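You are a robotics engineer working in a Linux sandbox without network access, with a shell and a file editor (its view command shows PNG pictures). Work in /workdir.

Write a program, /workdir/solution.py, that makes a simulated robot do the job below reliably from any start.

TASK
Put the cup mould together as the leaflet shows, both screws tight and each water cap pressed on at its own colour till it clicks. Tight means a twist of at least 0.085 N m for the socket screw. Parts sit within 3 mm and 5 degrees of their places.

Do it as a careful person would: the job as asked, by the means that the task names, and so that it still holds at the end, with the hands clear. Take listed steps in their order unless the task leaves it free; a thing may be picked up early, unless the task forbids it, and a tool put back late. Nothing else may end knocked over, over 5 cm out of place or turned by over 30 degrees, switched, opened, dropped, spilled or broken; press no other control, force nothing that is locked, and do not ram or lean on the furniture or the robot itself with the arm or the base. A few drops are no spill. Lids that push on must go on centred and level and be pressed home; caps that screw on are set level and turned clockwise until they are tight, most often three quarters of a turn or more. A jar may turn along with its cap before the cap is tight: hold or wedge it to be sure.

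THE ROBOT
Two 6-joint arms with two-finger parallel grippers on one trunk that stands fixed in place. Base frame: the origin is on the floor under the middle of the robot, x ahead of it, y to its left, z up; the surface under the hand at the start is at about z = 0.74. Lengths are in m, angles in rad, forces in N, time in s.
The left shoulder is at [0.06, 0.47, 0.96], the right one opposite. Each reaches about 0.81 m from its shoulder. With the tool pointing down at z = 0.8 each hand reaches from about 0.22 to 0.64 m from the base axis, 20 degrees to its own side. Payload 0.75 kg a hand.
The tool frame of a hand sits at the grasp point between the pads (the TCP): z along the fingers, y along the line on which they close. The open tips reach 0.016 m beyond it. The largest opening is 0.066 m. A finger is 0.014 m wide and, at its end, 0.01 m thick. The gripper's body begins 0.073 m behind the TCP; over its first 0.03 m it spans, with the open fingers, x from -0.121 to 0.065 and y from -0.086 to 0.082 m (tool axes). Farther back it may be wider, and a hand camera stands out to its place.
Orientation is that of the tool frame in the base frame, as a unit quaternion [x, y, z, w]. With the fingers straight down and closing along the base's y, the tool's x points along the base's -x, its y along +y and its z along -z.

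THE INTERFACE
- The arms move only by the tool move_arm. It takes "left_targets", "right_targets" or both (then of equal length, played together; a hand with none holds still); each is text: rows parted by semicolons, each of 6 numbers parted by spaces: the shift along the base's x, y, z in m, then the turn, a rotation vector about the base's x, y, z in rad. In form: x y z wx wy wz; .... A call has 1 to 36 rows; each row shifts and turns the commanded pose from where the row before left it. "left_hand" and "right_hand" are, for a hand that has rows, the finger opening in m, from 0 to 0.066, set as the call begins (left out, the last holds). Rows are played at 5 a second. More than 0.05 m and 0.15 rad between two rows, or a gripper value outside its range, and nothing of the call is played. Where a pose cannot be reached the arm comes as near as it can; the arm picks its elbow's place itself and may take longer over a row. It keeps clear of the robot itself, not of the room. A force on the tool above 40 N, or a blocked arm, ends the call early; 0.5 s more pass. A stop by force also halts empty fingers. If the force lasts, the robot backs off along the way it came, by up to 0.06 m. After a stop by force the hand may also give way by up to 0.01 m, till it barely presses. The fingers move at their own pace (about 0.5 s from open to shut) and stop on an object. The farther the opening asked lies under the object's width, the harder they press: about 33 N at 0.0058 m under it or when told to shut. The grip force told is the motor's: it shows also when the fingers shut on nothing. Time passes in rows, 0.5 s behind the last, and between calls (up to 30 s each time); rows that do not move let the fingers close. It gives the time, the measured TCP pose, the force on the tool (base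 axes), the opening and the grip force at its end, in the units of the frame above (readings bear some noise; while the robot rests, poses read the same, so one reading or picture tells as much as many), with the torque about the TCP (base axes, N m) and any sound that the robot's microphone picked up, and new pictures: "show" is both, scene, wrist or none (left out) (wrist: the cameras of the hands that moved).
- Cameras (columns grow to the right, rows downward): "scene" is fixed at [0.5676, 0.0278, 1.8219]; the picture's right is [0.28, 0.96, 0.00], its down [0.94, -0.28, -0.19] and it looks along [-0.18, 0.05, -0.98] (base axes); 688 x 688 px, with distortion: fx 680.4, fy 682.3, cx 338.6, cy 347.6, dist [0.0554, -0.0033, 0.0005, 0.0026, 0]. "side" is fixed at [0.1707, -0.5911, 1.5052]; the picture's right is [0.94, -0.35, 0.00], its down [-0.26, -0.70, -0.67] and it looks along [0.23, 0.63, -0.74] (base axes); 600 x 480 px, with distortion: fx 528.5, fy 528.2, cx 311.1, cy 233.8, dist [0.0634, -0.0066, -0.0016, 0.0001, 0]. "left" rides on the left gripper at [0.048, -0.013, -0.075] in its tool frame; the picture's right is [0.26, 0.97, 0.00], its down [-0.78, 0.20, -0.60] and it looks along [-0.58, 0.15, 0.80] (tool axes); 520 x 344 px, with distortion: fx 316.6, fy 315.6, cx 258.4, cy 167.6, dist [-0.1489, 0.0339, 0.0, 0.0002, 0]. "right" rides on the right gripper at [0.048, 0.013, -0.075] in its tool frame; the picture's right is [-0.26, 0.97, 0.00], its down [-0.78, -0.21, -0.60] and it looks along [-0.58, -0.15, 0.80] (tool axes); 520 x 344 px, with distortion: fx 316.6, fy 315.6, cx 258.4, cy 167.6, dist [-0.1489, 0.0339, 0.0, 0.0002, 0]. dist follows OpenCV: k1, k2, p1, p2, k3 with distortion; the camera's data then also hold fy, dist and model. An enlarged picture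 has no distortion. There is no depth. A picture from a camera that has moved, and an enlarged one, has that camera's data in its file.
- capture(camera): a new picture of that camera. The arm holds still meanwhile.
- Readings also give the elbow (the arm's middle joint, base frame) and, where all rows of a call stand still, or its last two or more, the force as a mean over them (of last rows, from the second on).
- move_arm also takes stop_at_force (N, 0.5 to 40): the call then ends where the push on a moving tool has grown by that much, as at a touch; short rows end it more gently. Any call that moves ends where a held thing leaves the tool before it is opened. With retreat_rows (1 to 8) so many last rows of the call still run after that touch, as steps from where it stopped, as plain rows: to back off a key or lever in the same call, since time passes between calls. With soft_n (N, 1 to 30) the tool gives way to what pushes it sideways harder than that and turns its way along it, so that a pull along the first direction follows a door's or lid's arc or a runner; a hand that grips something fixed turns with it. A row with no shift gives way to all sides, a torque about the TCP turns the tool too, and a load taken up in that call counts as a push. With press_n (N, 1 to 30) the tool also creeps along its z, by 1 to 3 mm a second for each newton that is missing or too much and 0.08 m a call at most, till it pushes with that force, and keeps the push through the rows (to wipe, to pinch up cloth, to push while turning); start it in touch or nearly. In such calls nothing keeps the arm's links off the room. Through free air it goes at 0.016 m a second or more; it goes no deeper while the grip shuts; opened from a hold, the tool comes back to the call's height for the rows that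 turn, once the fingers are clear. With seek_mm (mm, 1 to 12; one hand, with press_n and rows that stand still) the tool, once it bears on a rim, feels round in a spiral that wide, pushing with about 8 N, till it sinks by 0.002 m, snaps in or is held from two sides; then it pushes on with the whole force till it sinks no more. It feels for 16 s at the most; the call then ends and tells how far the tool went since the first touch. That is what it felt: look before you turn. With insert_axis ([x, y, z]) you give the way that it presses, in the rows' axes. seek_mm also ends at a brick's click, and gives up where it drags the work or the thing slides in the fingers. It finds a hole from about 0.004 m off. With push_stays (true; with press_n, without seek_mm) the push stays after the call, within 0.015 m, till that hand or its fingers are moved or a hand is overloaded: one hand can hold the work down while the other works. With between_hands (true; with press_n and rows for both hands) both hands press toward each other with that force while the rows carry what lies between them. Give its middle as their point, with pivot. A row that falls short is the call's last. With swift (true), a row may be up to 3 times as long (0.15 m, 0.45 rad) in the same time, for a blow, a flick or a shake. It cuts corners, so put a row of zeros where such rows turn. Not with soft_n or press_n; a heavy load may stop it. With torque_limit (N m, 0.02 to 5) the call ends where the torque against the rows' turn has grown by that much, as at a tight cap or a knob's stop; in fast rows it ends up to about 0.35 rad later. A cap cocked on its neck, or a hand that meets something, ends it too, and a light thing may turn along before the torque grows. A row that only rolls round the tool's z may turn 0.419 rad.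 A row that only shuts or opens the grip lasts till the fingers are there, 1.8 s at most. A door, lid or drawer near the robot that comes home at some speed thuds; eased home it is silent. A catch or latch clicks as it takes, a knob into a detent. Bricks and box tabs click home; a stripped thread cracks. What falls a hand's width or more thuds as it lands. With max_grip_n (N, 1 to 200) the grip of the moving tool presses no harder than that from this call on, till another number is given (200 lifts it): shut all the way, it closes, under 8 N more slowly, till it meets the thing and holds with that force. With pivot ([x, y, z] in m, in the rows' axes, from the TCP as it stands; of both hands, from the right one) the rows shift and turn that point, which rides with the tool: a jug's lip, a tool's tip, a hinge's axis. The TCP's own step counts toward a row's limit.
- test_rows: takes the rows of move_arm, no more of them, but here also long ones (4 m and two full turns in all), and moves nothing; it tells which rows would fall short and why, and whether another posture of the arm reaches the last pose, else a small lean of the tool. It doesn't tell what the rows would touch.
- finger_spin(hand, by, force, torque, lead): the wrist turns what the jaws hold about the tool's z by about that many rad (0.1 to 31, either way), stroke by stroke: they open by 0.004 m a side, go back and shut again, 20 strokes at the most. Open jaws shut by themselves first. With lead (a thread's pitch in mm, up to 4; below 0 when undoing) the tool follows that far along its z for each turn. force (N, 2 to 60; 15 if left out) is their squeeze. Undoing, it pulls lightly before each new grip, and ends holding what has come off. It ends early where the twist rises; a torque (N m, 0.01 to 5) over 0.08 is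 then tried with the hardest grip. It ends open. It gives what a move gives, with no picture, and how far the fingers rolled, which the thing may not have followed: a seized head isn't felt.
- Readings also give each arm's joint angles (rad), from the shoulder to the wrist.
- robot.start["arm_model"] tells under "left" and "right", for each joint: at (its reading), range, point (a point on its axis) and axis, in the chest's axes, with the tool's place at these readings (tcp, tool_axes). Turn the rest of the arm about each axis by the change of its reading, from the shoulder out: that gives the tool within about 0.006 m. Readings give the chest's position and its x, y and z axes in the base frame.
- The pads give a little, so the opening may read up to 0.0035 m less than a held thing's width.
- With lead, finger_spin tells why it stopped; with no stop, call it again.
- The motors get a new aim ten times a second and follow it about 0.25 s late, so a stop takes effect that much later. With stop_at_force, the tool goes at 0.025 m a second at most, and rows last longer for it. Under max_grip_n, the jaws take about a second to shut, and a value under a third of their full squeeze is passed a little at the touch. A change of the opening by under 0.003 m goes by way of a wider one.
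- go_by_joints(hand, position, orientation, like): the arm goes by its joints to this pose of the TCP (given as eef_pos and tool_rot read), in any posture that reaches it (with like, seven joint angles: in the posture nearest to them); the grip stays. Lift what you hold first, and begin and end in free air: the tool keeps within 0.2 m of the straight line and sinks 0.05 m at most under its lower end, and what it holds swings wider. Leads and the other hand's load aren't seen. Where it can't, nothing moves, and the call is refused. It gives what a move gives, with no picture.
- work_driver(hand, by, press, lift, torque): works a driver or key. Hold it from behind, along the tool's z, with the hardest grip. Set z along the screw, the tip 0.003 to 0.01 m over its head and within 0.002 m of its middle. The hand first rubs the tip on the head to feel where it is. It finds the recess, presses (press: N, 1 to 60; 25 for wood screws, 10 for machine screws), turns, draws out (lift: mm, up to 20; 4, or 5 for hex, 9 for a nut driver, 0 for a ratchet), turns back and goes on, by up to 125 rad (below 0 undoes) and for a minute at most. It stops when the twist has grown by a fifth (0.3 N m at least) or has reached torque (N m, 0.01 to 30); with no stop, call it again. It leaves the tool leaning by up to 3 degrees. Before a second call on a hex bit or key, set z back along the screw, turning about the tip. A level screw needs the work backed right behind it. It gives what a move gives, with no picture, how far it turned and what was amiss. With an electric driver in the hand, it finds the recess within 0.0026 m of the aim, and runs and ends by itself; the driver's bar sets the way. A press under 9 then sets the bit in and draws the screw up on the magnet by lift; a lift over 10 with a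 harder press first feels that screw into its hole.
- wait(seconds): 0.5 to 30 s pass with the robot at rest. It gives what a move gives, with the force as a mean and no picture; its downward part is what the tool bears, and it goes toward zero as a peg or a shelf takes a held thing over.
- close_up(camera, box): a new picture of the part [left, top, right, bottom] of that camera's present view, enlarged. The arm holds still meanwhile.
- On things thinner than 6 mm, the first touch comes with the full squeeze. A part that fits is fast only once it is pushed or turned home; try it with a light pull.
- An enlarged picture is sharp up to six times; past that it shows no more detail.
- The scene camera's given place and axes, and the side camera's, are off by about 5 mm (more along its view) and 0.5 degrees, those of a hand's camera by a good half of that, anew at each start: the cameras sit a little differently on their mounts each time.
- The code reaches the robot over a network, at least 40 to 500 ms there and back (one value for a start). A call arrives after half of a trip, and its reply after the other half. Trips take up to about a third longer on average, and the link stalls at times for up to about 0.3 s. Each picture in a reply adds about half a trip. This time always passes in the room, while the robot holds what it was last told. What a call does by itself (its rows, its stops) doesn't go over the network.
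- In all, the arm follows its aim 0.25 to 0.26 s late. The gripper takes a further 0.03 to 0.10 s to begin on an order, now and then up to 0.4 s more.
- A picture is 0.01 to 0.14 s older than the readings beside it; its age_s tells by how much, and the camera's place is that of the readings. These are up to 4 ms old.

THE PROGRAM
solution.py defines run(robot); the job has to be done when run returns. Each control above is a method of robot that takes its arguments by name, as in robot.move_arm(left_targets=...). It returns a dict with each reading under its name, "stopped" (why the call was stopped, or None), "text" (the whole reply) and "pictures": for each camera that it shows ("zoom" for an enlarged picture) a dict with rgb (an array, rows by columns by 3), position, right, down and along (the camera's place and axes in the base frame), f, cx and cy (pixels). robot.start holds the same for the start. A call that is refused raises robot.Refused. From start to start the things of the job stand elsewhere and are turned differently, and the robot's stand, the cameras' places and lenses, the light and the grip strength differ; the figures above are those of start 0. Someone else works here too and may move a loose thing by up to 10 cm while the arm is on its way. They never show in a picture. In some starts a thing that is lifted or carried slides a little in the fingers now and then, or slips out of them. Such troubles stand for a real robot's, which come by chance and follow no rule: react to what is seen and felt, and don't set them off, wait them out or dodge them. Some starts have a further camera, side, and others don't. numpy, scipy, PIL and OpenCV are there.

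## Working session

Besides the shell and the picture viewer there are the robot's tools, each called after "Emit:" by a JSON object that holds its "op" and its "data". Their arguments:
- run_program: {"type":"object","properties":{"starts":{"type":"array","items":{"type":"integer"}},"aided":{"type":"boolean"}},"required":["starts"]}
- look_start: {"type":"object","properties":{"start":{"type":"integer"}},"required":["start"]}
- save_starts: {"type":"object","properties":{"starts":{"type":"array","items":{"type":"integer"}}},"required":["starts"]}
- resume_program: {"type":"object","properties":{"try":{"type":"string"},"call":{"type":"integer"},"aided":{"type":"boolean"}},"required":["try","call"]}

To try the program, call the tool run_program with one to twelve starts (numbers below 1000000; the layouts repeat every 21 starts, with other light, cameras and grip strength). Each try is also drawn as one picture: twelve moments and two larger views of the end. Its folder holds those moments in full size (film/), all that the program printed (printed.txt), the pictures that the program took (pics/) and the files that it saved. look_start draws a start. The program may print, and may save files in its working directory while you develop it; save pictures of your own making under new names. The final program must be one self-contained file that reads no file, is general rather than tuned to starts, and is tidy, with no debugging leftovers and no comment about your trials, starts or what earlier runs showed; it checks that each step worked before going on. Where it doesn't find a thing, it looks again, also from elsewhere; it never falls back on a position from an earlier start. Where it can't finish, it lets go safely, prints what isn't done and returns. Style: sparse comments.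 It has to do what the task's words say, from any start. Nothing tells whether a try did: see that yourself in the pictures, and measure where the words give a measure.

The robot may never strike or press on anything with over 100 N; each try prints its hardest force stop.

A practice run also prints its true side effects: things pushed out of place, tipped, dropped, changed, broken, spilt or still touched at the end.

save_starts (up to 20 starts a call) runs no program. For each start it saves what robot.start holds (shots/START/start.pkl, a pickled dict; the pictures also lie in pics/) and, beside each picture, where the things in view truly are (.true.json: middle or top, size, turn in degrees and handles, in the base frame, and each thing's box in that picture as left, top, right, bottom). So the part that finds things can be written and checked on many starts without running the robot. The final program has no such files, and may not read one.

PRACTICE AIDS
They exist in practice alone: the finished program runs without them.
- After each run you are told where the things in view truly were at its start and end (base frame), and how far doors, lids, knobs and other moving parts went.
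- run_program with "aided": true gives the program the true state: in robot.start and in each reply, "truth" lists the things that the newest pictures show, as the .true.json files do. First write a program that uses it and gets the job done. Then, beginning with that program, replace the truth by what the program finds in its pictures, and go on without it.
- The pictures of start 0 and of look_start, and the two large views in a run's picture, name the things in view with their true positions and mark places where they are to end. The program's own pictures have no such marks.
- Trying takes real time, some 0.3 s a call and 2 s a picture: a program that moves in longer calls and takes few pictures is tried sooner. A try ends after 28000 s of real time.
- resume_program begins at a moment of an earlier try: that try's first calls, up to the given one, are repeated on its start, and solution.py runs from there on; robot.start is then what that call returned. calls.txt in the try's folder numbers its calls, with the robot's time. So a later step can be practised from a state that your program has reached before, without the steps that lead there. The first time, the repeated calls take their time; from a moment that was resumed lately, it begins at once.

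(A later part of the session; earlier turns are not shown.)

```bash
cd /workdir && cat src/kin.py src/arm.py
```

```text
UP = np.array([0.0, 0.0, 1.0])
SHOULDER = {"left": np.array([0.06, 0.47, 0.96]), "right": np.array([0.06, -0.47, 0.96])}
JOINT_SIGN = {"left": np.array([-1, 1, 1, -1, 1, -1]), "right": np.ones(6)}
ELBOW = np.array([0.05955, 0.0, 0.3])
FOREARM, HAND = 0.3, 0.1997


def first(pair):
    return pair[0]


def rot(v):
    return Rotation.from_rotvec(np.asarray(v, float)).as_matrix()


def rotvec(R):
    return Rotation.from_matrix(R).as_rotvec()


def rz(a):
    c, s = np.cos(a), np.sin(a)
    return np.array([[c, -s, 0], [s, c, 0], [0, 0, 1.0]])


def ry(a):
    c, s = np.cos(a), np.sin(a)
    return np.array([[c, 0, s], [0, 1.0, 0], [-s, 0, c]])


def pose(R=np.eye(3), p=(0, 0, 0)):
    T = np.eye(4)
    T[:3, :3], T[:3, 3] = R, p
    return T


def inv(T):
    return pose(T[:3, :3].T, -T[:3, :3].T @ T[:3, 3])


def apply(T, X):
    return np.asarray(X) @ T[:3, :3].T + T[:3, 3]


def apply_each(poses, X):
    return X @ np.swapaxes(poses[..., :3, :3], -1, -2) + poses[..., None, :3, 3]


def wrap(a):
    return (a + np.pi) % (2 * np.pi) - np.pi


def chain(side, q):
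    """Tool pose, and a point on and the direction of each joint axis."""
    p, R = SHOULDER[side], np.eye(3)
    points, axes = [], []
    links = (None, ELBOW, FOREARM * UP, None, None, HAND * UP)
    for j, link in enumerate(links):
        pitch = j in (1, 2, 4)
        points.append(p)
        axes.append(R[:, 1 if pitch else 2])
        R = R @ (ry if pitch else rz)(q[j])
        if link is not None:
            p = p + R @ link
    return pose(R, p), np.array(points), np.array(axes)


def fk(side, q):
    return chain(side, q)[0]


def jacobian(side, q):
    T, points, axes = chain(side, q)
    return np.vstack([np.cross(axes, T[:3, 3] - points).T, axes.T])


def wrist(side, T):
    return T[..., :3, 3] - HAND * T[..., :3, 2] - SHOULDER[side]


def ik(side, T):
    """The joint angles for a pose, or for each in an array of poses."""
    x, y, z = np.moveaxis(wrist(side, T), -1, 0)
    upper, bend = np.linalg.norm(ELBOW), np.arctan2(ELBOW[0], ELBOW[2])
    e = np.arccos(np.clip((x * x + y * y + z * z - upper ** 2 - FOREARM ** 2) / (2 * upper * FOREARM), -1, 1))
    q0 = np.arctan2(y, x)
    q1 = np.arctan2(np.hypot(x, y), z) - np.arctan2(FOREARM * np.sin(e), upper + FOREARM * np.cos(e)) - bend
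    q2 = e + bend
    c0, s0, c, s = np.cos(q0), np.sin(q0), np.cos(q1 + q2), np.sin(q1 + q2)
    forearm = np.array([(c0 * c, s0 * c, -s), (-s0, c0, 0 * c), (c0 * s, s0 * s, c)])
    M = np.einsum("ij...,...jk->ik...", forearm, T[..., :3, :3])
    return np.stack([q0, q1, q2, np.arctan2(M[1, 2], M[0, 2]), np.arccos(np.clip(M[2, 2], -1, 1)),
                     np.arctan2(M[2, 1], -M[2, 0])], -1)


def tool_rot(heading, lean=0.0):
    """Fingers down, the hand camera looking toward heading, the fingers leaning out that way."""
    return rz(heading) @ ry(np.pi - lean)


OPEN = 0.066
PINCH = np.array([0.0041, 0, 0.0125])
TRAVEL = TABLE + 0.185
REACH = 0.596
LOWEST = np.array([-3.0, -1.6, 0.48, -3.0, 0.22, -3.0])
HIGHEST = np.array([3.0, 1.21, 3.0, 3.0, 2.15, 3.0])
BAND = np.array([1.8, 12.5, 6.5, 2.2, 2.8, 3.0]) * 1e-3
GIVE = np.array([0, 2.1, 1.9, 14, 7.7, 0]) * 1e-3
JERK = np.array([0.8, 2.0, 2.2, 0.9, 1.7, 1.0]) * 1e-3
TICK = 1.534e-3
LOCAL = np.array([0.0005] * 3 + [0.0012] * 3)
ERRORS = np.r_[0.02, 0.012, 0.012, 0.06, 0.04, 0.04, [0.007] * 3, [0.002] * 3, LOCAL]


class Trouble(Exception):
    """A step did not work."""


class Stop(Trouble):
    """The robot ended a move early."""


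def lever(r):
    """Carries a small motion, shift and turn, over to a point r away."""
    return np.block([[np.eye(3), np.cross(np.eye(3), r).T], [np.zeros((3, 3)), np.eye(3)]])


def raised(T, height):
    return pose(p=height * UP) @ T


def backed(T, distance):
    return T @ pose(p=-distance * UP)


def spaced(length):
    return np.linspace(0, length, 1 + int(np.ceil(length / 0.015)))


def straight(A, B, step):
    x = small_motion(B @ inv(A), A[:3, 3])
    n = 1 + int(max(np.linalg.norm(x[:3]) / step, np.linalg.norm(x[3:]) / 0.11))
    return [motion(x * k / n, A[:3, 3]) @ A for k in range(1, n + 1)]


class Arm:
    """One arm. It learns its joints' friction from the readings, and where the hand truly is from pictures."""

    def __init__(self, robot, side):
        self.robot, self.side, self.reading = robot, side, robot.start
        self.load = self.hold = self.grip = self.shown = None
        self.push, self.opening, self.retreat, self.clicks, self.mishaps = 0.0, OPEN, (0, 0), 0, Counter()
        self.aim = fk(side, self.q + 0.7 * self.sag(self.q))
        self.band = BAND.copy()
        self.friction_cov = np.array([np.diag([0.004, b / 5]) ** 2 for b in BAND])
        self.errors, self.cov = np.zeros(18), np.diag(ERRORS ** 2)
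        told = pose(Rotation.from_quat(self.read("tool_rot")).as_matrix(), self.read("eef_pos"))
        self.mount = inv(told) @ View(robot.start["pictures"][side]).T

    def read(self, name):
        return self.reading[f"{self.side}_{name}"]

    @property
    def q(self):
        return np.delete(self.read("joint angles"), 2) * JOINT_SIGN[self.side]

    @property
    def width(self):
        return self.read("gripper_width")

    def holds(self, kind):
        return self.load is not None and self.load.kind == kind

    def sag(self, q):
        """How far each joint's aim must lead to bear the weight of the arm and its load, and to push down."""
        T, points, axes = chain(self.side, q)
        load = (MASS.get(self.load.kind, 0) if self.load else 0) - self.push / 9.81
        masses = ((0.8, points[1:3].mean(0), 1), (0.7, points[2:4].mean(0), 2), (1.2, apply(T, -0.12 * UP), 5),
                  (load, apply(T, PINCH), 5))
        return GIVE * sum(9.81 * m * (np.cross(at - points, UP) * axes).sum(1) * (np.arange(6) <= last)
                          for m, at, last in masses)

    def tool(self, q=None):
        e = self.errors
        T = motion(e[6:12], SHOULDER[self.side]) @ fk(self.side, (self.q if q is None else q) + e[:6])
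        return motion(e[12:], T[:3, 3]) @ T

    def held(self):
        return self.tool() @ self.grip

    def nominal(self, T):
        T = T.copy()
        T[..., :3, 3] -= self.errors[12:15]
        T[..., :3, :3] = rot(-self.errors[15:]) @ T[..., :3, :3]
        return inv(motion(self.errors[6:12], SHOULDER[self.side])) @ T

    def joints(self, T):
        return ik(self.side, self.nominal(T)) - self.errors[:6]

    def reaches(self, T):
        q = self.joints(T)
        near = np.linalg.norm([wrist(self.side, T)[..., :2], T[..., :2, 3] - SHOULDER[self.side][:2]], axis=-1).min(0) < 0.2
        near |= (T[..., 0, 3] < 0.24) & (T[..., 2, 3] < 0.9)
        return ((q > LOWEST) & (q < HIGHEST)).all(-1) & (q[..., 2] + self.errors[2] > LOWEST[2]) & ~near

    def slopes(self, q, point):
        """How the hand moves at the point with each of the hidden errors."""
        to_point = lever(point - fk(self.side, q)[:3, 3])
        return np.hstack([to_point @ jacobian(self.side, q), lever(point - SHOULDER[self.side]), to_point])

    def learn(self, q, point, x, C):
        """Takes in that the hand was seen x, with covariance C, away from where it was thought to be."""
        H = self.slopes(q, point)
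        gain = self.cov @ H.T @ np.linalg.inv(H @ self.cov @ H.T + C)
        self.errors = self.errors + gain @ x
        self.cov = self.cov - gain @ H @ self.cov

    def forget(self, before, after):
        keep = np.r_[np.ones(12), np.full(6, np.exp(-np.linalg.norm(after - before) / 0.5))]
        self.errors, self.cov = self.errors * keep, self.cov * np.outer(keep, keep)
        J = jacobian(self.side, after) * (after != before) * 0.3 * TICK
        self.cov[12:, 12:] += np.diag((1 - keep[12:] ** 2) * LOCAL ** 2) + J @ J.T

    def call(self, control, **arguments):
        before = self.q
        self.reading = control(**arguments)
        self.clicks += bool(re.search("heard.*(click|snap)", self.reading["text"]))
        self.forget(before, self.q)

    def lose_aim(self):
        """A stop sets the aim to the measured pose, from which the arm sinks as far as friction lets it."""
        self.push = 0.0
        sag = self.sag(self.q)
        self.aim = fk(self.side, self.q + sag - np.clip(sag, -self.band, self.band))
        self.friction_cov[:, 0, 0] = (2 * BAND + 0.005) ** 2

    def play(self, aims, opening=None, **options):
        rows = []
        for T in aims:
            x = small_motion(T @ inv(self.aim), self.aim[:3, 3])
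            n = 1 + int(max(np.linalg.norm(x[:3]) / 0.049, np.linalg.norm(x[3:]) / 0.148))
            rows += [" ".join(f"{v:.7f}" for v in x / n)] * n
            self.aim = T
        if opening is not None:
            options[f"{self.side}_hand"] = float(np.clip(opening, 0, OPEN))
        for i in range(0, len(rows), 36):
            self.call(self.robot.move_arm, **{f"{self.side}_targets": ";".join(rows[i:i + 36])}, **options)
            if self.reading["stopped"]:
                self.lose_aim()
                raise Stop(f"the {self.side} arm was stopped: {self.reading['stopped']}")

    def follow(self, path, opening=None, free=True, push=0.0, **options):
        """Goes through these joint angles, each joint's aim leading by what its friction takes, and eases to rest."""
        start = last = self.q
        aims = [ik(self.side, self.aim)]
        command, way = aims[0] - self.sag(start), np.zeros(6)
        self.push = push
        for q in path:
            moves = np.abs(q - last) > 0.3 * TICK
            way = np.where(moves, np.sign(q - last), way)
            last = np.where(moves, q, last)
            command = np.where(moves, q + way * self.band, command)
            aims.append(command + self.sag(last))
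        while np.abs(aims[-1] - aims[-2]).max() > 0.004:
            aims.insert(-1, (aims[-1] + aims[-2]) / 2)
        self.play([fk(self.side, q) for q in aims[1:] + aims[-1:]], opening, **options)
        LOG.append((self.side, free, start, last, way, command, self.q, self.band.copy(), len(path)))  #D
        if free and not push:
            self.learn_friction(command - self.q - way * self.band, way, np.linalg.norm(last - start))

    def learn_friction(self, misses, way, distance):
        command = ik(self.side, self.aim)
        for j, P in enumerate(self.friction_cov):
            P += np.diag([0.003, 0.05 * BAND[j]]) ** 2 * (0.01 + min(distance, 1.5))
            if way[j]:
                h = np.array([1, way[j]])
                gain = P @ h / (h @ P @ h + JERK[j] ** 2)
                command[j] -= gain[0] * misses[j]
                self.band[j] = np.clip(self.band[j] + gain[1] * misses[j], 0.5 * BAND[j], 1.7 * BAND[j])
                P -= np.outer(gain, h @ P)
        self.aim = fk(self.side, command)

    def go(self, poses, opening=None, free=True, **options):
        self.follow([self.joints(T) for T in poses], opening, free, **options)

    def line(self, T, step=0.02, opening=None, free=True, **options):
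        self.go(straight(self.tool(), T, step), opening, free, **options)

    def rub(self, point, push, radius, shift=np.zeros(3)):
        """Pushes down while the point slides by shift and circles. Shoulder and elbow keep their aims."""
        joints = [0, 3, 4, 5]
        J = self.slopes(self.q, point)[:, joints] * np.array([1, 1, 0.3, 0.05, 0.05, 0.08])[:, None]
        steps = np.zeros((6, 3))
        steps[joints] = np.linalg.pinv(J)[:, :3]
        sizes = np.r_[0, 0, 0.5, [1] * 9, 0.5, 0] if radius else np.zeros(3)
        places = [shift * min(1, k / 3) + radius * size * rz(k * np.pi / 4)[:, 0] for k, size in enumerate(sizes)]
        self.follow([self.q + steps @ p for p in places], free=False, push=push)

    def slant(self, point):
        """How the point moves, for each unit that it rises, when the shoulder alone moves."""
        way = self.slopes(self.q, point)[:3, 1]
        return way / way[2]

    def dip(self, point, depth):
        """Lowers the point by the shoulder alone, so that the other joints add no scatter."""
        step = -depth / self.slopes(self.q, point)[2, 1] * np.eye(6)[1]
        self.follow([self.q + k * step for k in (0.5, 1)], free=False)

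    def relax(self, opening=None):
        self.push = 0.0
        self.play([fk(self.side, self.q + self.sag(self.q))] * 2, opening)

    def set_fingers(self, opening, **options):
        self.play([self.aim] * 2, opening, **options)

    def settle(self, T, point, slack, tries=10):
        """Brings the hand to T, within slack at the point, by as few joints as will do: each adds its own scatter."""
        for attempt in range(tries + 1):
            error = small_motion(T @ inv(self.tool()), point) / slack
            if np.linalg.norm(error) < 1 or attempt == tries:
                return attempt
            J = self.slopes(self.q, point)[:, :6] / slack[:, None]
            options = []
            for joints in (list(c) for n in range(1, 7) for c in combinations(range(6), n)):
                step = np.zeros(6)
                step[joints] = np.linalg.lstsq(J[:, joints], error, rcond=None)[0]
                options.append((((error - J @ step) ** 2).sum() + ((J * JERK)[:, joints] ** 2).sum(), step))
            self.follow([self.q + min(options, key=first)[1]])

    def polar(self, T):
        """The wrist's bearing and distance from the shoulder, the tool's height, its heading off that bearing, its lean."""
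        x, y, _ = wrist(self.side, T)
        bearing, heading = np.arctan2(y, x), np.arctan2(-T[0, 1], T[1, 1])
        lean = np.arctan2(T[:3, 2] @ rz(heading)[:, 0], -T[2, 2])
        return np.array([bearing, np.hypot(x, y), T[2, 3], wrap(heading - bearing), lean])

    def from_polar(self, c):
        R = tool_rot(c[0] + c[3], c[4])
        return pose(R, [*(SHOULDER[self.side] + c[1] * rz(c[0])[:, 0] + HAND * R[:, 2])[:2], c[2]])

    def ascent(self, T, height):
        """Poses from T straight up by height, drawn in where that is out of reach."""
        poses = np.array([raised(T, z) for z in spaced(max(height, 0))])
        W = wrist(self.side, self.nominal(poses))
        out, most = np.hypot(W[:, 0], W[:, 1]), np.clip(np.linalg.norm(W[0]), REACH, REACH + 0.002)
        poses[:, :2, 3] -= W[:, :2] * np.maximum(1 - np.sqrt(most ** 2 - W[:, 2] ** 2) / out, 0)[:, None]
        return list(poses)

    def way_up(self, T, lift=0.0, back=0.0):
        """Poses from T up by lift, back along the fingers, and on up to travelling height."""
        way = self.ascent(T, lift)
        way += [backed(way[-1], d) for d in spaced(back)[1:]]
        return way + self.ascent(way[-1], TRAVEL + 0.035 * self.holds("key") - way[-1][2, 3])[1:]

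    def sweep(self, *stations):
        poses = []
        for a, b in zip(stations, stations[1:]):
            d = np.abs(b - a)
            n = 1 + int(max(np.hypot(0.7 * d[0], np.hypot(d[1], d[2])) / 0.04, (d[0] + d[3] + d[4]) / 0.13))
            poses += [self.from_polar(a + (b - a) * k / n) for k in range(1, n + 1)]
        return poses

    def folded(self, bearing):
        """A resting pose near the shoulder; the bearing counts outward."""
        bearing *= np.sign(SHOULDER[self.side][1])
        return pose(tool_rot(bearing), SHOULDER[self.side] + rz(bearing) @ (0.26, 0, 0.02))

    def shadow(self, T, eye):
        """The share of the table that the arm, with its hand at T, hides from the eye."""
        joints = chain(self.side, ik(self.side, T))[1]
        P = np.vstack([np.linspace(a, b, 8) for a, b in zip(joints[1:4], [*joints[2:4], T[:3, 3]])])
        rays = grid((X, 0.24, 0.02), (Y, 0.5, 0.02)) + (0.48, 0, TABLE) - eye
        misses = np.linalg.norm(np.cross(rays[:, None], P - eye), axis=2).min(1) / np.linalg.norm(rays, axis=1)
        return np.mean(misses < 0.07)

    def view(self):
        view = View(self.robot.capture(camera=self.side)["pictures"][self.side])
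        view.q, view.told = self.q, view.T
        view.T = self.tool() @ self.mount
        snapshot(self)  #D
        return view

    def enlarge(self, view, point, width):
        """An enlarged picture, about that wide at the point, of the view just taken."""
        extent = np.array([view.w, view.h]) * np.clip(width / pixel_size(view, point) / view.w, 1 / 6, 1)
        corner = np.clip(view.project(point) - extent / 2, 0, (view.w, view.h) - extent)
        box = [int(b) for b in (*corner, *(corner + extent))]
        near = View(self.robot.close_up(camera=self.side, box=box)["pictures"]["zoom"])
        near.T = view.T @ inv(view.told) @ near.T
        return near

    def own_fingers(self, q=None):
        return fingers(self.width, 1.0), self.tool(q)

    def calibrate_mount(self, views):
        """Finds where the camera truly sits on the hand from the open fingers in its pictures."""
        shape, here = fingers(self.width), np.eye(4)
        shifts, found = grid(*[(e, 0.011, 0.001) for e in np.eye(3)]), []
        for view in views:
            view.T = self.mount
        E = outline(views[0], shape, here)
        start = shifts[sum(shift_scores(view, E, here, shifts, 3) for view in views).argmax()]
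        for view in views:
            D = align(view, [(shape, here)], [], self.mount[:3, 3], [0.003] * 3 + [0.005] * 3, start=np.r_[start, 0, 0, 0])[0]
            found.append(small_motion(D, self.mount[:3, 3]))
        self.mount = inv(motion(np.median(found, 0), self.mount[:3, 3])) @ self.mount

    def lost_load(self):
        return self.width < self.hold.width - 0.0055

    def feel_load(self):
        if self.lost_load():
            raise Trouble(f"the {self.load.kind} has slipped from the fingers")

    def check_grip(self, view):
        """Measures how the part sits in the fingers; if it shows worse than before, it may have slid."""
        self.feel_load()
        thing, tool = self.load, self.tool()
        held, pinch, across = tool @ self.grip, apply(tool, PINCH), tool[:3, 1]
        up = held[:3, 2]
        ahead = np.cross(across, up)
        shifts = [0.0008 * ahead, 0.0001 * across, 0.0006 * up]
        turns = [0.002 * ahead, 0.015 * across, (1e-6 if thing.round else 0.003) * up]
        spread = np.array([np.r_[s, 0, 0, 0] for s in shifts] + [np.r_[0, 0, 0, t] for t in turns]).T

        def fit(reaches, rise=0.0, tilt=0.0):
            T = motion(np.r_[rise * up, tilt * across], pinch) @ held
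            D, share, _ = align(view, [(thing.solids, T)], [self.own_fingers()], pinch, spread, reaches, spacing=2.0)
            return share, D @ T

        share, T = fit((3, 2, 2))
        if share < min(self.shown - 0.06, 0.8) or share < 0.55:
            starts = [(rise, 0) for rise in np.arange(0.006, -0.02, -0.003)] + [(0, tilt) for tilt in (-0.14, -0.07, 0.07, 0.14)]
            other = max((fit((8, 6, 4, 3, 2, 2), *start) for start in starts), key=first)
            log("   wide", round(share, 2), round(other[0], 2), (small_motion(other[1] @ inv(held), pinch) * 1e3).round(1))  #D
            if other[0] > share + 0.06:
                share, T = other
        thing.T, self.grip, self.shown = T, inv(tool) @ T, share
        x = small_motion(inv(self.first_grip) @ self.grip, np.zeros(3))  #D
        log("   in hand", round(share, 2), (x[:3] * 1e3).round(2), np.degrees(x[3:]).round(2))  #D

    def locate(self, view, bodies, hiding=(), doubt=0.0):
        """Finds the hand from where known things show in its picture; doubt is how well they are known."""
        view.T = self.tool(view.q) @ self.mount
        eye, hiding = view.T[:3, 3], [self.own_fingers(view.q), *hiding]
        E = scene_outline(view, bodies, hiding, 7)
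        if len(E) < 40:
            return 0.0
        H = self.slopes(view.q, eye)
        prior = 4 * H @ self.cov @ H.T + np.diag([(doubt + 0.0004) ** 2] * 3 + [0.001 ** 2] * 3)
        shift, turn = (np.sqrt(np.trace(prior[k, k]) / 3) for k in (slice(3), slice(3, 6)))
        reach = min(0.04, 1.5 * (shift + 0.2 * turn))
        start, reaches = np.zeros(6), (8, 6, 4, 3, 2, 2)
        if reach > 0.005:
            right, down, along = view.T[:3, :3].T
            shifts = grid((right, reach, 0.003), (down, reach, 0.003), (along, reach / 2, 0.007))
            fits = []
            for spin in grid((along, min(0.11, 1.5 * turn), 0.035)):
                scores = shift_scores(view, E, motion(np.r_[0, 0, 0, spin], eye), shifts, 6)
                fits.append((scores.max(), np.r_[shifts[scores.argmax()], spin]))
            start, reaches = max(fits, key=first)[1], (14, 12, 10, *reaches)
            prior += np.diag([0.003 ** 2] * 3 + [0.015 ** 2] * 3)
        D, share, C = align(view, bodies, hiding, eye, np.linalg.cholesky(prior), reaches, start)
        x = small_motion(inv(D), eye)
        log("   locate", len(E), round(share, 2), (small_motion(inv(D), self.tool(view.q)[:3, 3]) * 1e3).round(1), round(reach * 1e3, 1))  #D
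        if share > 0.55:
            self.learn(view.q, eye, x, C + np.diag([doubt ** 2 + 1e-9] * 3 + [(2 * doubt) ** 2 + 1e-8] * 3))
            view.T = self.tool(view.q) @ self.mount
        return share
```

```bash
cd /workdir && cat src/fitter.py src/job.py
```

```text
PECKS = 3
COARSE = np.array([0.002, 0.002, 0.001, 0.03, 0.03, 0.03])
SNUG = np.array([0.001, 0.001, 0.0008, 0.02, 0.02, 0.03])
FINE = np.array([0.0005, 0.0005, 0.0015, 0.012, 0.012, 0.05])


class Fitter(Scout):
    """Takes things up and puts them in their places."""

    wanted = None

    def take(self, thing, plan):
        arm, kind, hold, stance = plan.arm, thing.kind, plan.hold, plan.take
        turn, giver = stance.turn, self.other(arm)

        def part():
            return thing.T @ turn

        self.travel(arm, arm.way_up(backed(part() @ hold.tool, LOOK_BACK), 0, stance.back - LOOK_BACK), stance.opening)
        arm.opening, arm.retreat = stance.opening, (0, stance.back - LOOK_BACK)
        self.look_at(arm, thing)
        arm.line(backed(part() @ hold.tool, 0.02), 0.012)
        arm.retreat = (0, stance.back - 0.02)
        self.look_at(arm, thing, 6)
        tool = part() @ hold.tool
        arm.retreat = (0, stance.back)
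        arm.line(backed(tool, 0.003), 0.005)
        n = arm.settle(tool, apply(tool, PINCH), COARSE if hold.width > 0.015 and stance.cost < 5 else SNUG)
        log("   at grasp", n, (small_motion(arm.tool() @ inv(tool), apply(tool, PINCH)) * 1e3).round(1))  #D
        arm.relax(0)
        log("   gripped", arm.width, arm.read("gripper_force"), (small_motion(arm.tool() @ inv(tool), apply(tool, PINCH)) * 1e3).round(1))  #D
        if not -0.0045 < arm.width - hold.width < 0.002:
            raise Trouble(f"the fingers missed the {kind}")
        grip = pose(inv(hold.tool)[:3, :3], (inv(arm.tool()) @ part())[:3, 3] * (1, 0, 1))
        arm.load, arm.hold, arm.grip, arm.retreat, arm.shown = thing, hold, grip, stance.way, 1.0
        arm.first_grip = grip  #D
        if giver.load is thing:
            self.let_go(giver, stance, arm.held())
            self.withdraw(giver)
        self.withdraw(arm)
        log("   lifted", arm.width, arm.read("contact_force"))  #D
        arm.check_grip(arm.view())

    def withdraw(self, arm):
        """Leaves by the way that was planned, gently at first."""
        way = arm.way_up(arm.tool(), *arm.retreat)
        if len(way) > 1:
            gentle = [T for A, B in zip(way, way[1:3]) for T in straight(A, B, 0.005)]
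            arm.go(gentle + way[3:], free=False)
        arm.retreat = (0, 0)

    def off(self, arm, goal):  #D
        x = small_motion(inv(goal) @ arm.held(), np.zeros(3))  #D
        return np.r_[x[:3] * 1e3, np.degrees(x[3:])].round(2)  #D

    def let_go(self, arm, stance, T):
        arm.load.T, arm.load, arm.retreat = T, None, (0, stance.back)
        arm.relax()
        arm.set_fingers(stance.opening)
        arm.line(backed(arm.tool(), 0.04), 0.008, free=False)
        arm.retreat = (0, stance.back - 0.04)

    def stand(self, arm, stance, spot):
        """Sets the part down on the table."""
        thing, T = arm.load, spot @ stance.turn

        def height():
            return (arm.held() - T)[2, 3]

        def look():
            view = arm.view()
            arm.check_grip(view)
            arm.locate(view, self.world.bodies(thing, self.world.one("leaflet")), [thing.body], doubt=0.001)

        self.travel(arm, arm.way_up(raised(T, 0.016) @ inv(arm.grip)))
        look()
        for _ in range(4):
            arm.settle(raised(T, 0.004) @ inv(arm.grip), T[:3, 3], np.array([0.003, 0.003, 0.0015, 0.012, 0.012, 0.05]))
            T[:2, 3] = arm.held()[:2, 3]
            for _ in range(4):
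                if height() > 0.0004:
                    arm.line(raised(arm.tool(), -0.0003 - height()), 0.002, free=False)
                    log("   lowered", self.off(arm, T), arm.read("contact_force"))  #D
            look()
            log("   standing", self.off(arm, T))  #D
            if height() < 0.002 and (thing.fallen or arm.held()[2, 2] > np.cos(0.04)):
                break
        x = small_motion(arm.held() @ inv(T), T[:3, 3]) * (1, 1, 0, 0, 0, 1)
        self.let_go(arm, stance, motion(x, T[:3, 3]) @ T)
        self.look_at(arm, thing)
        self.withdraw(arm)

    def aim_at(self, arm, mouth, slack, tries=4):
        """Holds the load over the mouth, on the line along which the shoulder will lower it."""
        point = mouth[:3, 3]
        for height in (0.003, None):
            height = height or max(arm.held()[2, 3] - point[2], 0.001)
            arm.settle(pose(p=height * arm.slant(point)) @ mouth @ inv(arm.grip), point, slack, tries)
        log("   ready", self.off(arm, mouth), (((arm.held()[:3, 3] - point) - arm.slant(point) * (arm.held()[2, 3] - point[2]))[:2] * 1e3).round(2))  #D

    def lower(self, arm, seat):
        """Lowers the load toward its seat for as long as it goes."""
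        before = np.inf
        while 0.001 < (arm.held() - seat)[2, 3] < before - 0.003:
            before = (arm.held() - seat)[2, 3]
            arm.line(raised(seat, max(before - 0.011, 0)) @ inv(arm.grip), 0.003, free=False)
            log("   down", self.off(arm, seat), arm.read("contact_force"))  #D

    def peck(self, arm, target, mouth, then):
        """Sets the tip of a thin thing on the mouth of its hole again and again, till it sinks in.

        The other hand watches, keeping clear of the poses that the thing is then to take."""
        point, slack, doubt = mouth[:3, 3], FINE * (0.8, 0.8, 0.7, 1.5, 1.5, 0.6), [0.0008] * 3 + [0.012] * 3
        arm.line(raised(mouth, 0.009) @ inv(arm.grip), 0.005)
        posts = self.posts(arm, point, [T @ inv(arm.grip) for T in then])
        self.watch(arm, target, point, posts, [0.003, 0.003, 0.002, 0.03, 0.03, 0.02])
        log("   hovering", self.off(arm, mouth))  #D
        for attempt in range(PECKS):
            self.aim_at(arm, mouth, slack)
            arm.dip(point, arm.held()[2, 3] - point[2] + 0.003)
            log("   dipped", self.off(arm, mouth), arm.read("contact_force"))  #D
            self.watch(arm, target, point, posts, doubt)
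            x, y, z = arm.held()[:3, 3] - point
            log("   pecked", self.off(arm, mouth))  #D
            if z < -0.0016 and np.hypot(x, y) < 0.002:
                log("NOTE pecks", arm.load.kind, target.kind, attempt + 1)  #D
                return
            for _ in range(3):
                if arm.held()[2, 3] < point[2] + 0.0012:
                    arm.dip(point, arm.held()[2, 3] - point[2] - 0.003)
        raise Trouble(f"the {arm.load.kind} does not go into its hole")

    def fit(self, arm, stance, goal):
        """Puts the part into the mould: it is rubbed round the rim till it sinks, and then pressed home."""
        thing, base = arm.load, self.world.one("base")
        step, plate, cap = STEPS[STAGE[thing.kind]], thing.kind in PLATES, "cap" in thing.kind
        rim = (step.rim - step.foot) * MM
        host = base if plate or cap else self.world.top()
        half_turns = round((yaw_of(host.T) - yaw_of(base.T)) / np.pi)
        level = upright(yaw_of(base.T) + np.pi * half_turns, [*base.T[:2, 3], host.T[2, 3]])
        place = inv(level) @ goal @ stance.turn
        slack = FINE * (1, 1, 1, 1, 1, 0.12) * 1.5 if plate else FINE
        clicks = arm.clicks

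        def seat(height=0.0):
            return raised(host.T @ place, height)

        def off():
            return (arm.held() - seat())[:3, 3]

        def height():
            return off()[2] + 0.05 * plate * abs(arm.held()[2, 0])

        def rub_in():
            anew = True
            for attempt in range(12):
                if anew:
                    arm.line(seat(rim + 0.005) @ inv(arm.grip), 0.005, free=attempt == 0)
                    self.sight(arm)
                    log("   hover", self.off(arm, seat()))  #D
                    self.aim_at(arm, seat(rim), slack, 3)
                    arm.dip(seat(rim)[:3, 3], off()[2] - rim + 0.0005)
                    log("   touch", self.off(arm, seat()), arm.read("contact_force"))  #D
                arm.rub(arm.held()[:3, 3], 6 + attempt % 3, 0.001 + 0.0004 * min(attempt, 6), -off() * (1, 1, 0))
                log("   rubbed", self.off(arm, seat()), arm.read("contact_force"))  #D
                self.sight(arm)
                log("   now at", self.off(arm, seat()))  #D
                if height() < rim - 0.004 and np.hypot(*off()[:2]) < 0.007:
                    log("NOTE slow fit", thing.kind, attempt) if attempt > 2 else 0  #D
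                    return
                anew = attempt % 3 == 2 or arm.held()[2, 2] < np.cos(0.035)
            raise Trouble(f"the {thing.kind} does not go in")

        def press_home():
            for push in (6, 10, 14, 18, 22, 26) if cap else (6, 9, 12):
                self.lower(arm, seat())
                arm.rub(arm.held()[:3, 3], push, 0.00017 * min(push - 6, 6), -off() * (1, 1, 0) * (push > 6))
                log("   pressed", push, self.off(arm, seat()), arm.read("contact_force"))  #D
                self.sight(arm)
                log("   sits", self.off(arm, seat()))  #D
                if arm.clicks > clicks if cap else height() < 0.0015 + 0.0001 * (push - 6):
                    return True
                if cap and push > 6 and height() > 0.0035:
                    break
            return False

        self.travel(arm, arm.way_up(seat(max(stance.way[0], rim + 0.014)) @ inv(arm.grip)))
        self.sight(arm)
        arm.retreat, home = (stance.way[0], 0), False
        try:
            if thing.kind == "screw":
                self.peck(arm, host, seat(rim), [seat()])
                self.lower(arm, seat(0.001))
                self.park(self.other(arm))
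            else:
                for _ in range(5 if cap else 1):
                    if not home:
                        rub_in()
                        home = press_home()
        except Trouble:
            if not arm.lost_load():
                raise
        self.let_go(arm, stance, arm.held())
        self.confirm(arm, thing, seat(), home)
        self.withdraw(arm)

    def confirm(self, arm, thing, seat, pressed):
        """Checks in a picture that the part which was let go sits in its place."""
        view = self.sight(arm, thing)
        others, fits = [*self.world.bodies(thing), arm.own_fingers()], []
        for T in (seat,) if pressed else (seat, raised(seat, (thing.T - seat)[2, 3]), thing.T):
            D, share, _ = align(view, [(thing.solids, T)], others, T[:3, 3], [0.0005, 0.0005, 0.004, 0.01, 0.01, 0.005],
                                (12, 8, 6, 4, 3, 2, 2))
            fits.append((share, D @ T))
        share, T = max(fits, key=first)
        log("   placed", thing.kind, pressed, round(share, 2), (small_motion(T @ inv(seat), seat[:3, 3]) * 1e3).round(1))  #D
        if share < (0.3 if pressed else 0.42):
            raise Trouble(f"the {thing.kind} is not in its place")
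        thing.placed = pressed or "cap" not in thing.kind and np.linalg.norm((T - seat)[:3, 3]) < 0.0022
        thing.T, self.wanted = seat if thing.placed else T, None
        if not thing.placed:
            raise Trouble(f"the {thing.kind} does not go home")


THREAD_TURNS, PITCH = 4, 0.001
# Past its seat the screw's twist grows by about 0.22 N m for each radian.
TIGHT, AMPLE, PLAY = np.radians([25, 33, 6])
SIXTH = np.pi / 3


class Job(Fitter):
    """Builds the mould in the leaflet's order."""

    def __init__(self, robot):
        super().__init__(robot)
        self.planner = self.key_plan = self.worker = self.key_yaw = self.was = self.unread = None
        self.seated, self.places = [], []

    def run_in(self, screw):
        """Turns the screw down by strokes of the whole hand about its axis, till the fingers slide on it."""
        arm, hold, yaws = self.planner.strokes(screw)
        log("run in", arm.side, np.degrees(hold.lean), np.degrees(yaws[[0, -1]]), hold.tool[:3, 3])  #D
        plate, opening = self.world.top(), hold.openings[0]
        place, screw.heading, bite = (inv(plate.T) @ screw.T)[:, 3], None, False

        def at(yaw, height=0.0):
            screw.T[:2, 3] = (plate.T @ place)[:2]
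            return upright(yaw, [*screw.T[:2, 3], TABLE + SCREW_HOME + height]) @ hold.tool

        self.travel(arm, arm.way_up(at(yaws[0], 0.012)), opening)
        arm.opening, arm.retreat = opening, (0.02, 0)
        for _ in range(50):
            left = 2 * np.pi * THREAD_TURNS - screw.turned
            screw.T[2, 3] = TABLE + SCREW_HOME + PITCH * max(left / 2 / np.pi, 0)
            view, head = self.sight(arm, screw), apply(screw.T, 0.021 * UP)
            if left < 0:
                near, before = arm.enlarge(view, head, 0.03), screw.heading
                screw.heading, clear = socket_heading([near], screw.T, [arm.own_fingers()])
                log("   heading", np.degrees(screw.heading).round(1), round(clear, 2))  #D
                if bite and before is not None and abs(wrap(6 * (screw.heading - before))) < 1:
                    self.seated.append(screw)
                    log("NOTE seated", np.degrees(screw.turned).round())  #D
                    return self.withdraw(arm)
            height = max(screw.T[2, 3] - TABLE - SCREW_HOME - 0.001, 0.0007)
            arm.line(at(yaws[0], height + 0.001), 0.004)
            n = arm.settle(at(yaws[0], height), head, SNUG * (1, 1, 0.8, 1, 1, 1), 4)
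            arm.relax(0)
            log("   shut", n, arm.width, (small_motion(arm.tool() @ inv(at(yaws[0])), head) * 1e3).round(1))  #D
            yaw, bite = yaws[0], 0.0065 < arm.width < 0.0108
            if bite:
                span = left + 0.6 if left >= 0 else SIXTH / 2 + 0.01
                arm.go([at(y, height) for y in yaws[1:] if yaws[0] - y < span], free=False)
                yaw -= wrap(yaws[0] - yaw_of(arm.tool() @ inv(hold.tool)) - 2) + 2
                screw.turned += yaws[0] - yaw
            log("   turned", np.degrees(screw.turned).round(), arm.width, arm.read("contact_force"), arm.read("wrist_torque"), (small_motion(arm.tool() @ inv(at(yaw)), head) * 1e3).round(1))  #D
            arm.relax(opening)
            arm.go([at(yaw, 0.006), *(at(y, 0.012) for y in np.linspace(yaw, yaws[0], 2 + int((yaws[0] - yaw) / 0.14)))])
        raise Trouble("the screw does not run down")

    def hand_over(self, giver, hold):
        taker = self.other(giver)
        self.travel(giver, [self.planner.meeting(giver, taker, hold) @ inv(giver.grip)])
        giver.check_grip(giver.view())
        stance = Stance(0, HALF_TURN, hold.openings[0], LOOK_BACK, (0, 0))
        self.take(giver.load, Plan(0, taker, hold, stance, stance))

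    def fetch_key(self):
        """Gives the arm that holds the key ready for work."""
        key = self.world.one("key")
        if not any(arm.load for arm in self.arms):
            self.key_plan, self.worker = self.planner.key_plans(self.seated)
            log("key", self.key_plan.arm.side, np.degrees(self.key_plan.hold.lean), self.key_plan.take, self.worker and np.degrees(self.worker[1].lean))  #D
            self.wanted, self.key_yaw = key, yaw_of(key.T @ self.key_plan.take.turn)
            self.take(key, self.key_plan)
        if self.worker and self.key_plan.arm.load:
            self.hand_over(self.key_plan.arm, self.worker[1])
        return next(arm for arm in self.arms if arm.load)

    def tighten(self, screw):
        """Turns the seated screw on with the key."""
        arm = self.fetch_key()
        yaws = self.planner.key_stroke(arm, arm.hold, screw)[1]
        if yaws is None:
            raise Trouble("no way to work the key")
        start = yaws[0] - (yaws[0] - screw.heading) % SIXTH
        end = max(yaws[-1], start - (AMPLE - screw.twisted) - PLAY)
        heads = [upright(yaw, apply(screw.T, SCREW * UP)) for yaw in np.linspace(start, end, 9)]
        log("stroke", np.degrees([yaws[0], start, end, yaws[-1]]).round())  #D
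        self.travel(arm, arm.way_up(raised(heads[0], 0.025) @ inv(arm.grip)))
        self.sight(arm)
        arm.retreat, self.unread = (0.02, 0), screw
        self.peck(arm, screw, heads[0], heads[::4])
        depth = (arm.held() - heads[0])[2, 3]
        arm.go([raised(T, depth) @ inv(arm.grip) for T in heads[1:]], free=False, push=4.0)
        log("   turned", self.off(arm, heads[-1]), arm.read("contact_force"), arm.read("wrist_torque"), arm.width)  #D
        arm.relax()
        self.withdraw(arm)

    def read_socket(self, screw):
        """Reads off the screw's socket how far the key has turned it."""
        arm, head = min(self.arms, key=lambda a: a.load is not None), apply(screw.T, SCREW * UP)
        self.park(self.other(arm))
        vantages = list(self.vantages(arm, head, [self.other(arm).tool()]))
        if not vantages:
            raise Trouble("no way to see the screw")
        self.travel(arm, [min(vantages, key=lambda v: v[1][2] / (v[1] @ v[1]))[0]], OPEN)
        near = arm.enlarge(self.sight(arm, screw), head, 0.03)
        DATA.append(("socket", CALLS[3], screw.T.copy(), near))  #D
        heading, clear = socket_heading([near], screw.T, [])
        turn = (screw.heading - heading + 0.15) % SIXTH - 0.15
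        screw.heading, screw.twisted, self.unread = heading, screw.twisted + turn, None
        log("NOTE twisted", np.degrees([heading, turn, screw.twisted]).round(1), round(clear, 2))  #D
        if turn < 0.08 and screw.twisted <= TIGHT:
            raise Trouble("the screw has not followed the key")

    def return_key(self):
        arm, stance, holder = self.key_plan.arm, self.key_plan.take, self.world.one("holder")
        if not arm.load:
            self.hand_over(self.other(arm), self.key_plan.hold)
        key, home = arm.load, upright(self.key_yaw, apply(holder.T, IN_HOLDER[:3, 3]))
        mouth = raised(home, (HOLDER - KEY_FOOT) * MM)
        self.travel(arm, arm.way_up(raised(mouth, 0.02) @ inv(arm.grip)))
        self.sight(arm)
        arm.retreat = stance.way
        self.peck(arm, holder, mouth, [home])
        self.lower(arm, home)
        self.park(self.other(arm))
        self.let_go(arm, stance, home)
        self.look_at(arm, key)
        self.wanted = None
        self.withdraw(arm)

    def carry_out(self, move):
        arm, thing = move.plan.arm, move.thing
        log(thing.kind, arm.side, np.degrees(move.plan.hold.lean).round(), [(round(s.cost, 1), round(yaw_of(s.turn), 2), *np.round([s.opening, s.back, *s.way], 3).tolist()) for s in move.plan[3:]], thing.T[:3, 3], move.goal[:3, 3], move.final)  #D
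        self.wanted, self.was = thing, Thing(thing.kind, thing.T)
        arm.mishaps[thing.kind, move.plan.hold.lean] += 1
        self.take(thing, move.plan)
        (self.fit if move.final else self.stand)(arm, move.plan.put, move.goal)
        arm.mishaps[thing.kind, move.plan.hold.lean] -= 1
        self.wanted = None

    def free_hands(self):
        """Takes the hands away from the work, and sets down the part that they still hold."""
        for arm in self.out[:]:
            if arm.load and arm.lost_load():
                arm.load.T, arm.load = arm.held(), None
            if not arm.load:
                arm.relax(max(arm.opening, arm.width))
            self.withdraw(arm)
        for arm in self.arms:
            if arm.load and arm.load.loose:
                self.stand(arm, *self.planner.refuge(arm))
                self.wanted = None

    def recover(self):
        """Clears the hands and finds again the thing that they were at."""
        self.free_hands()
        world, thing = self.world, self.wanted
        if thing and not any(arm.load for arm in self.arms):
            if thing.kind == "key":
                self.clear_view()
                whole = world.picture("scene")
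                world.find_key(whole, world.tiles("scene", whole))
            elif thing in world.things and not thing.placed:
                world.things.remove(thing)
                world.upset.add(thing.kind)
                world.lost = [self.was, thing]
                self.places = [t.middle for t in world.lost][:1 + (np.linalg.norm(thing.middle - self.was.middle)> 0.08)]
            self.wanted = None
        if world.missing() and not any(arm.load for arm in self.arms):
            self.search(self.places)

    def advance(self, stage):
        """Takes the next action of this step of the leaflet; False when none is left."""
        screws = [t for t in self.world.things if t.kind == "screw" and t.placed]
        loose, slack = [t for t in screws if t not in self.seated], [t for t in screws if t.twisted <= TIGHT]
        if self.planner.goals(STEPS[stage].kind):
            self.carry_out(self.planner.next_move(stage))
        elif loose:
            self.run_in(loose[0])
        elif self.unread:
            self.read_socket(self.unread)
        elif slack:
            self.tighten(slack[0])
        elif any(arm.load for arm in self.arms):
            self.return_key()
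        else:
            return False
        return True

    def assemble(self):
        for stage in range(len(STEPS)):
            troubles, troubled, busy = 0, False, True
            while busy:
                try:
                    if troubled:
                        self.recover()
                    troubled = False
                    busy = self.advance(stage)
                except Trouble as trouble:
                    log("TROUBLE", trouble)  #D
                    troubles, troubled = troubles + 1, True
                    if troubles > 9:
                        raise

    def prepare(self):
        self.clear_view()
        self.world.find_parts(*self.world.find_fixtures("scene"))
        log("missing", self.world.missing())  #D
        for arm in self.arms:
            self.calibrate(arm)
        self.search()
        self.planner = Planner(self.world, self.arms)

    def work(self):
        try:
            self.prepare()
            self.assemble()
        except Trouble as trouble:
            log("NOTE gave up:", trouble)
            self.free_hands()
        for arm in self.out[:]:
            self.park(arm)
```

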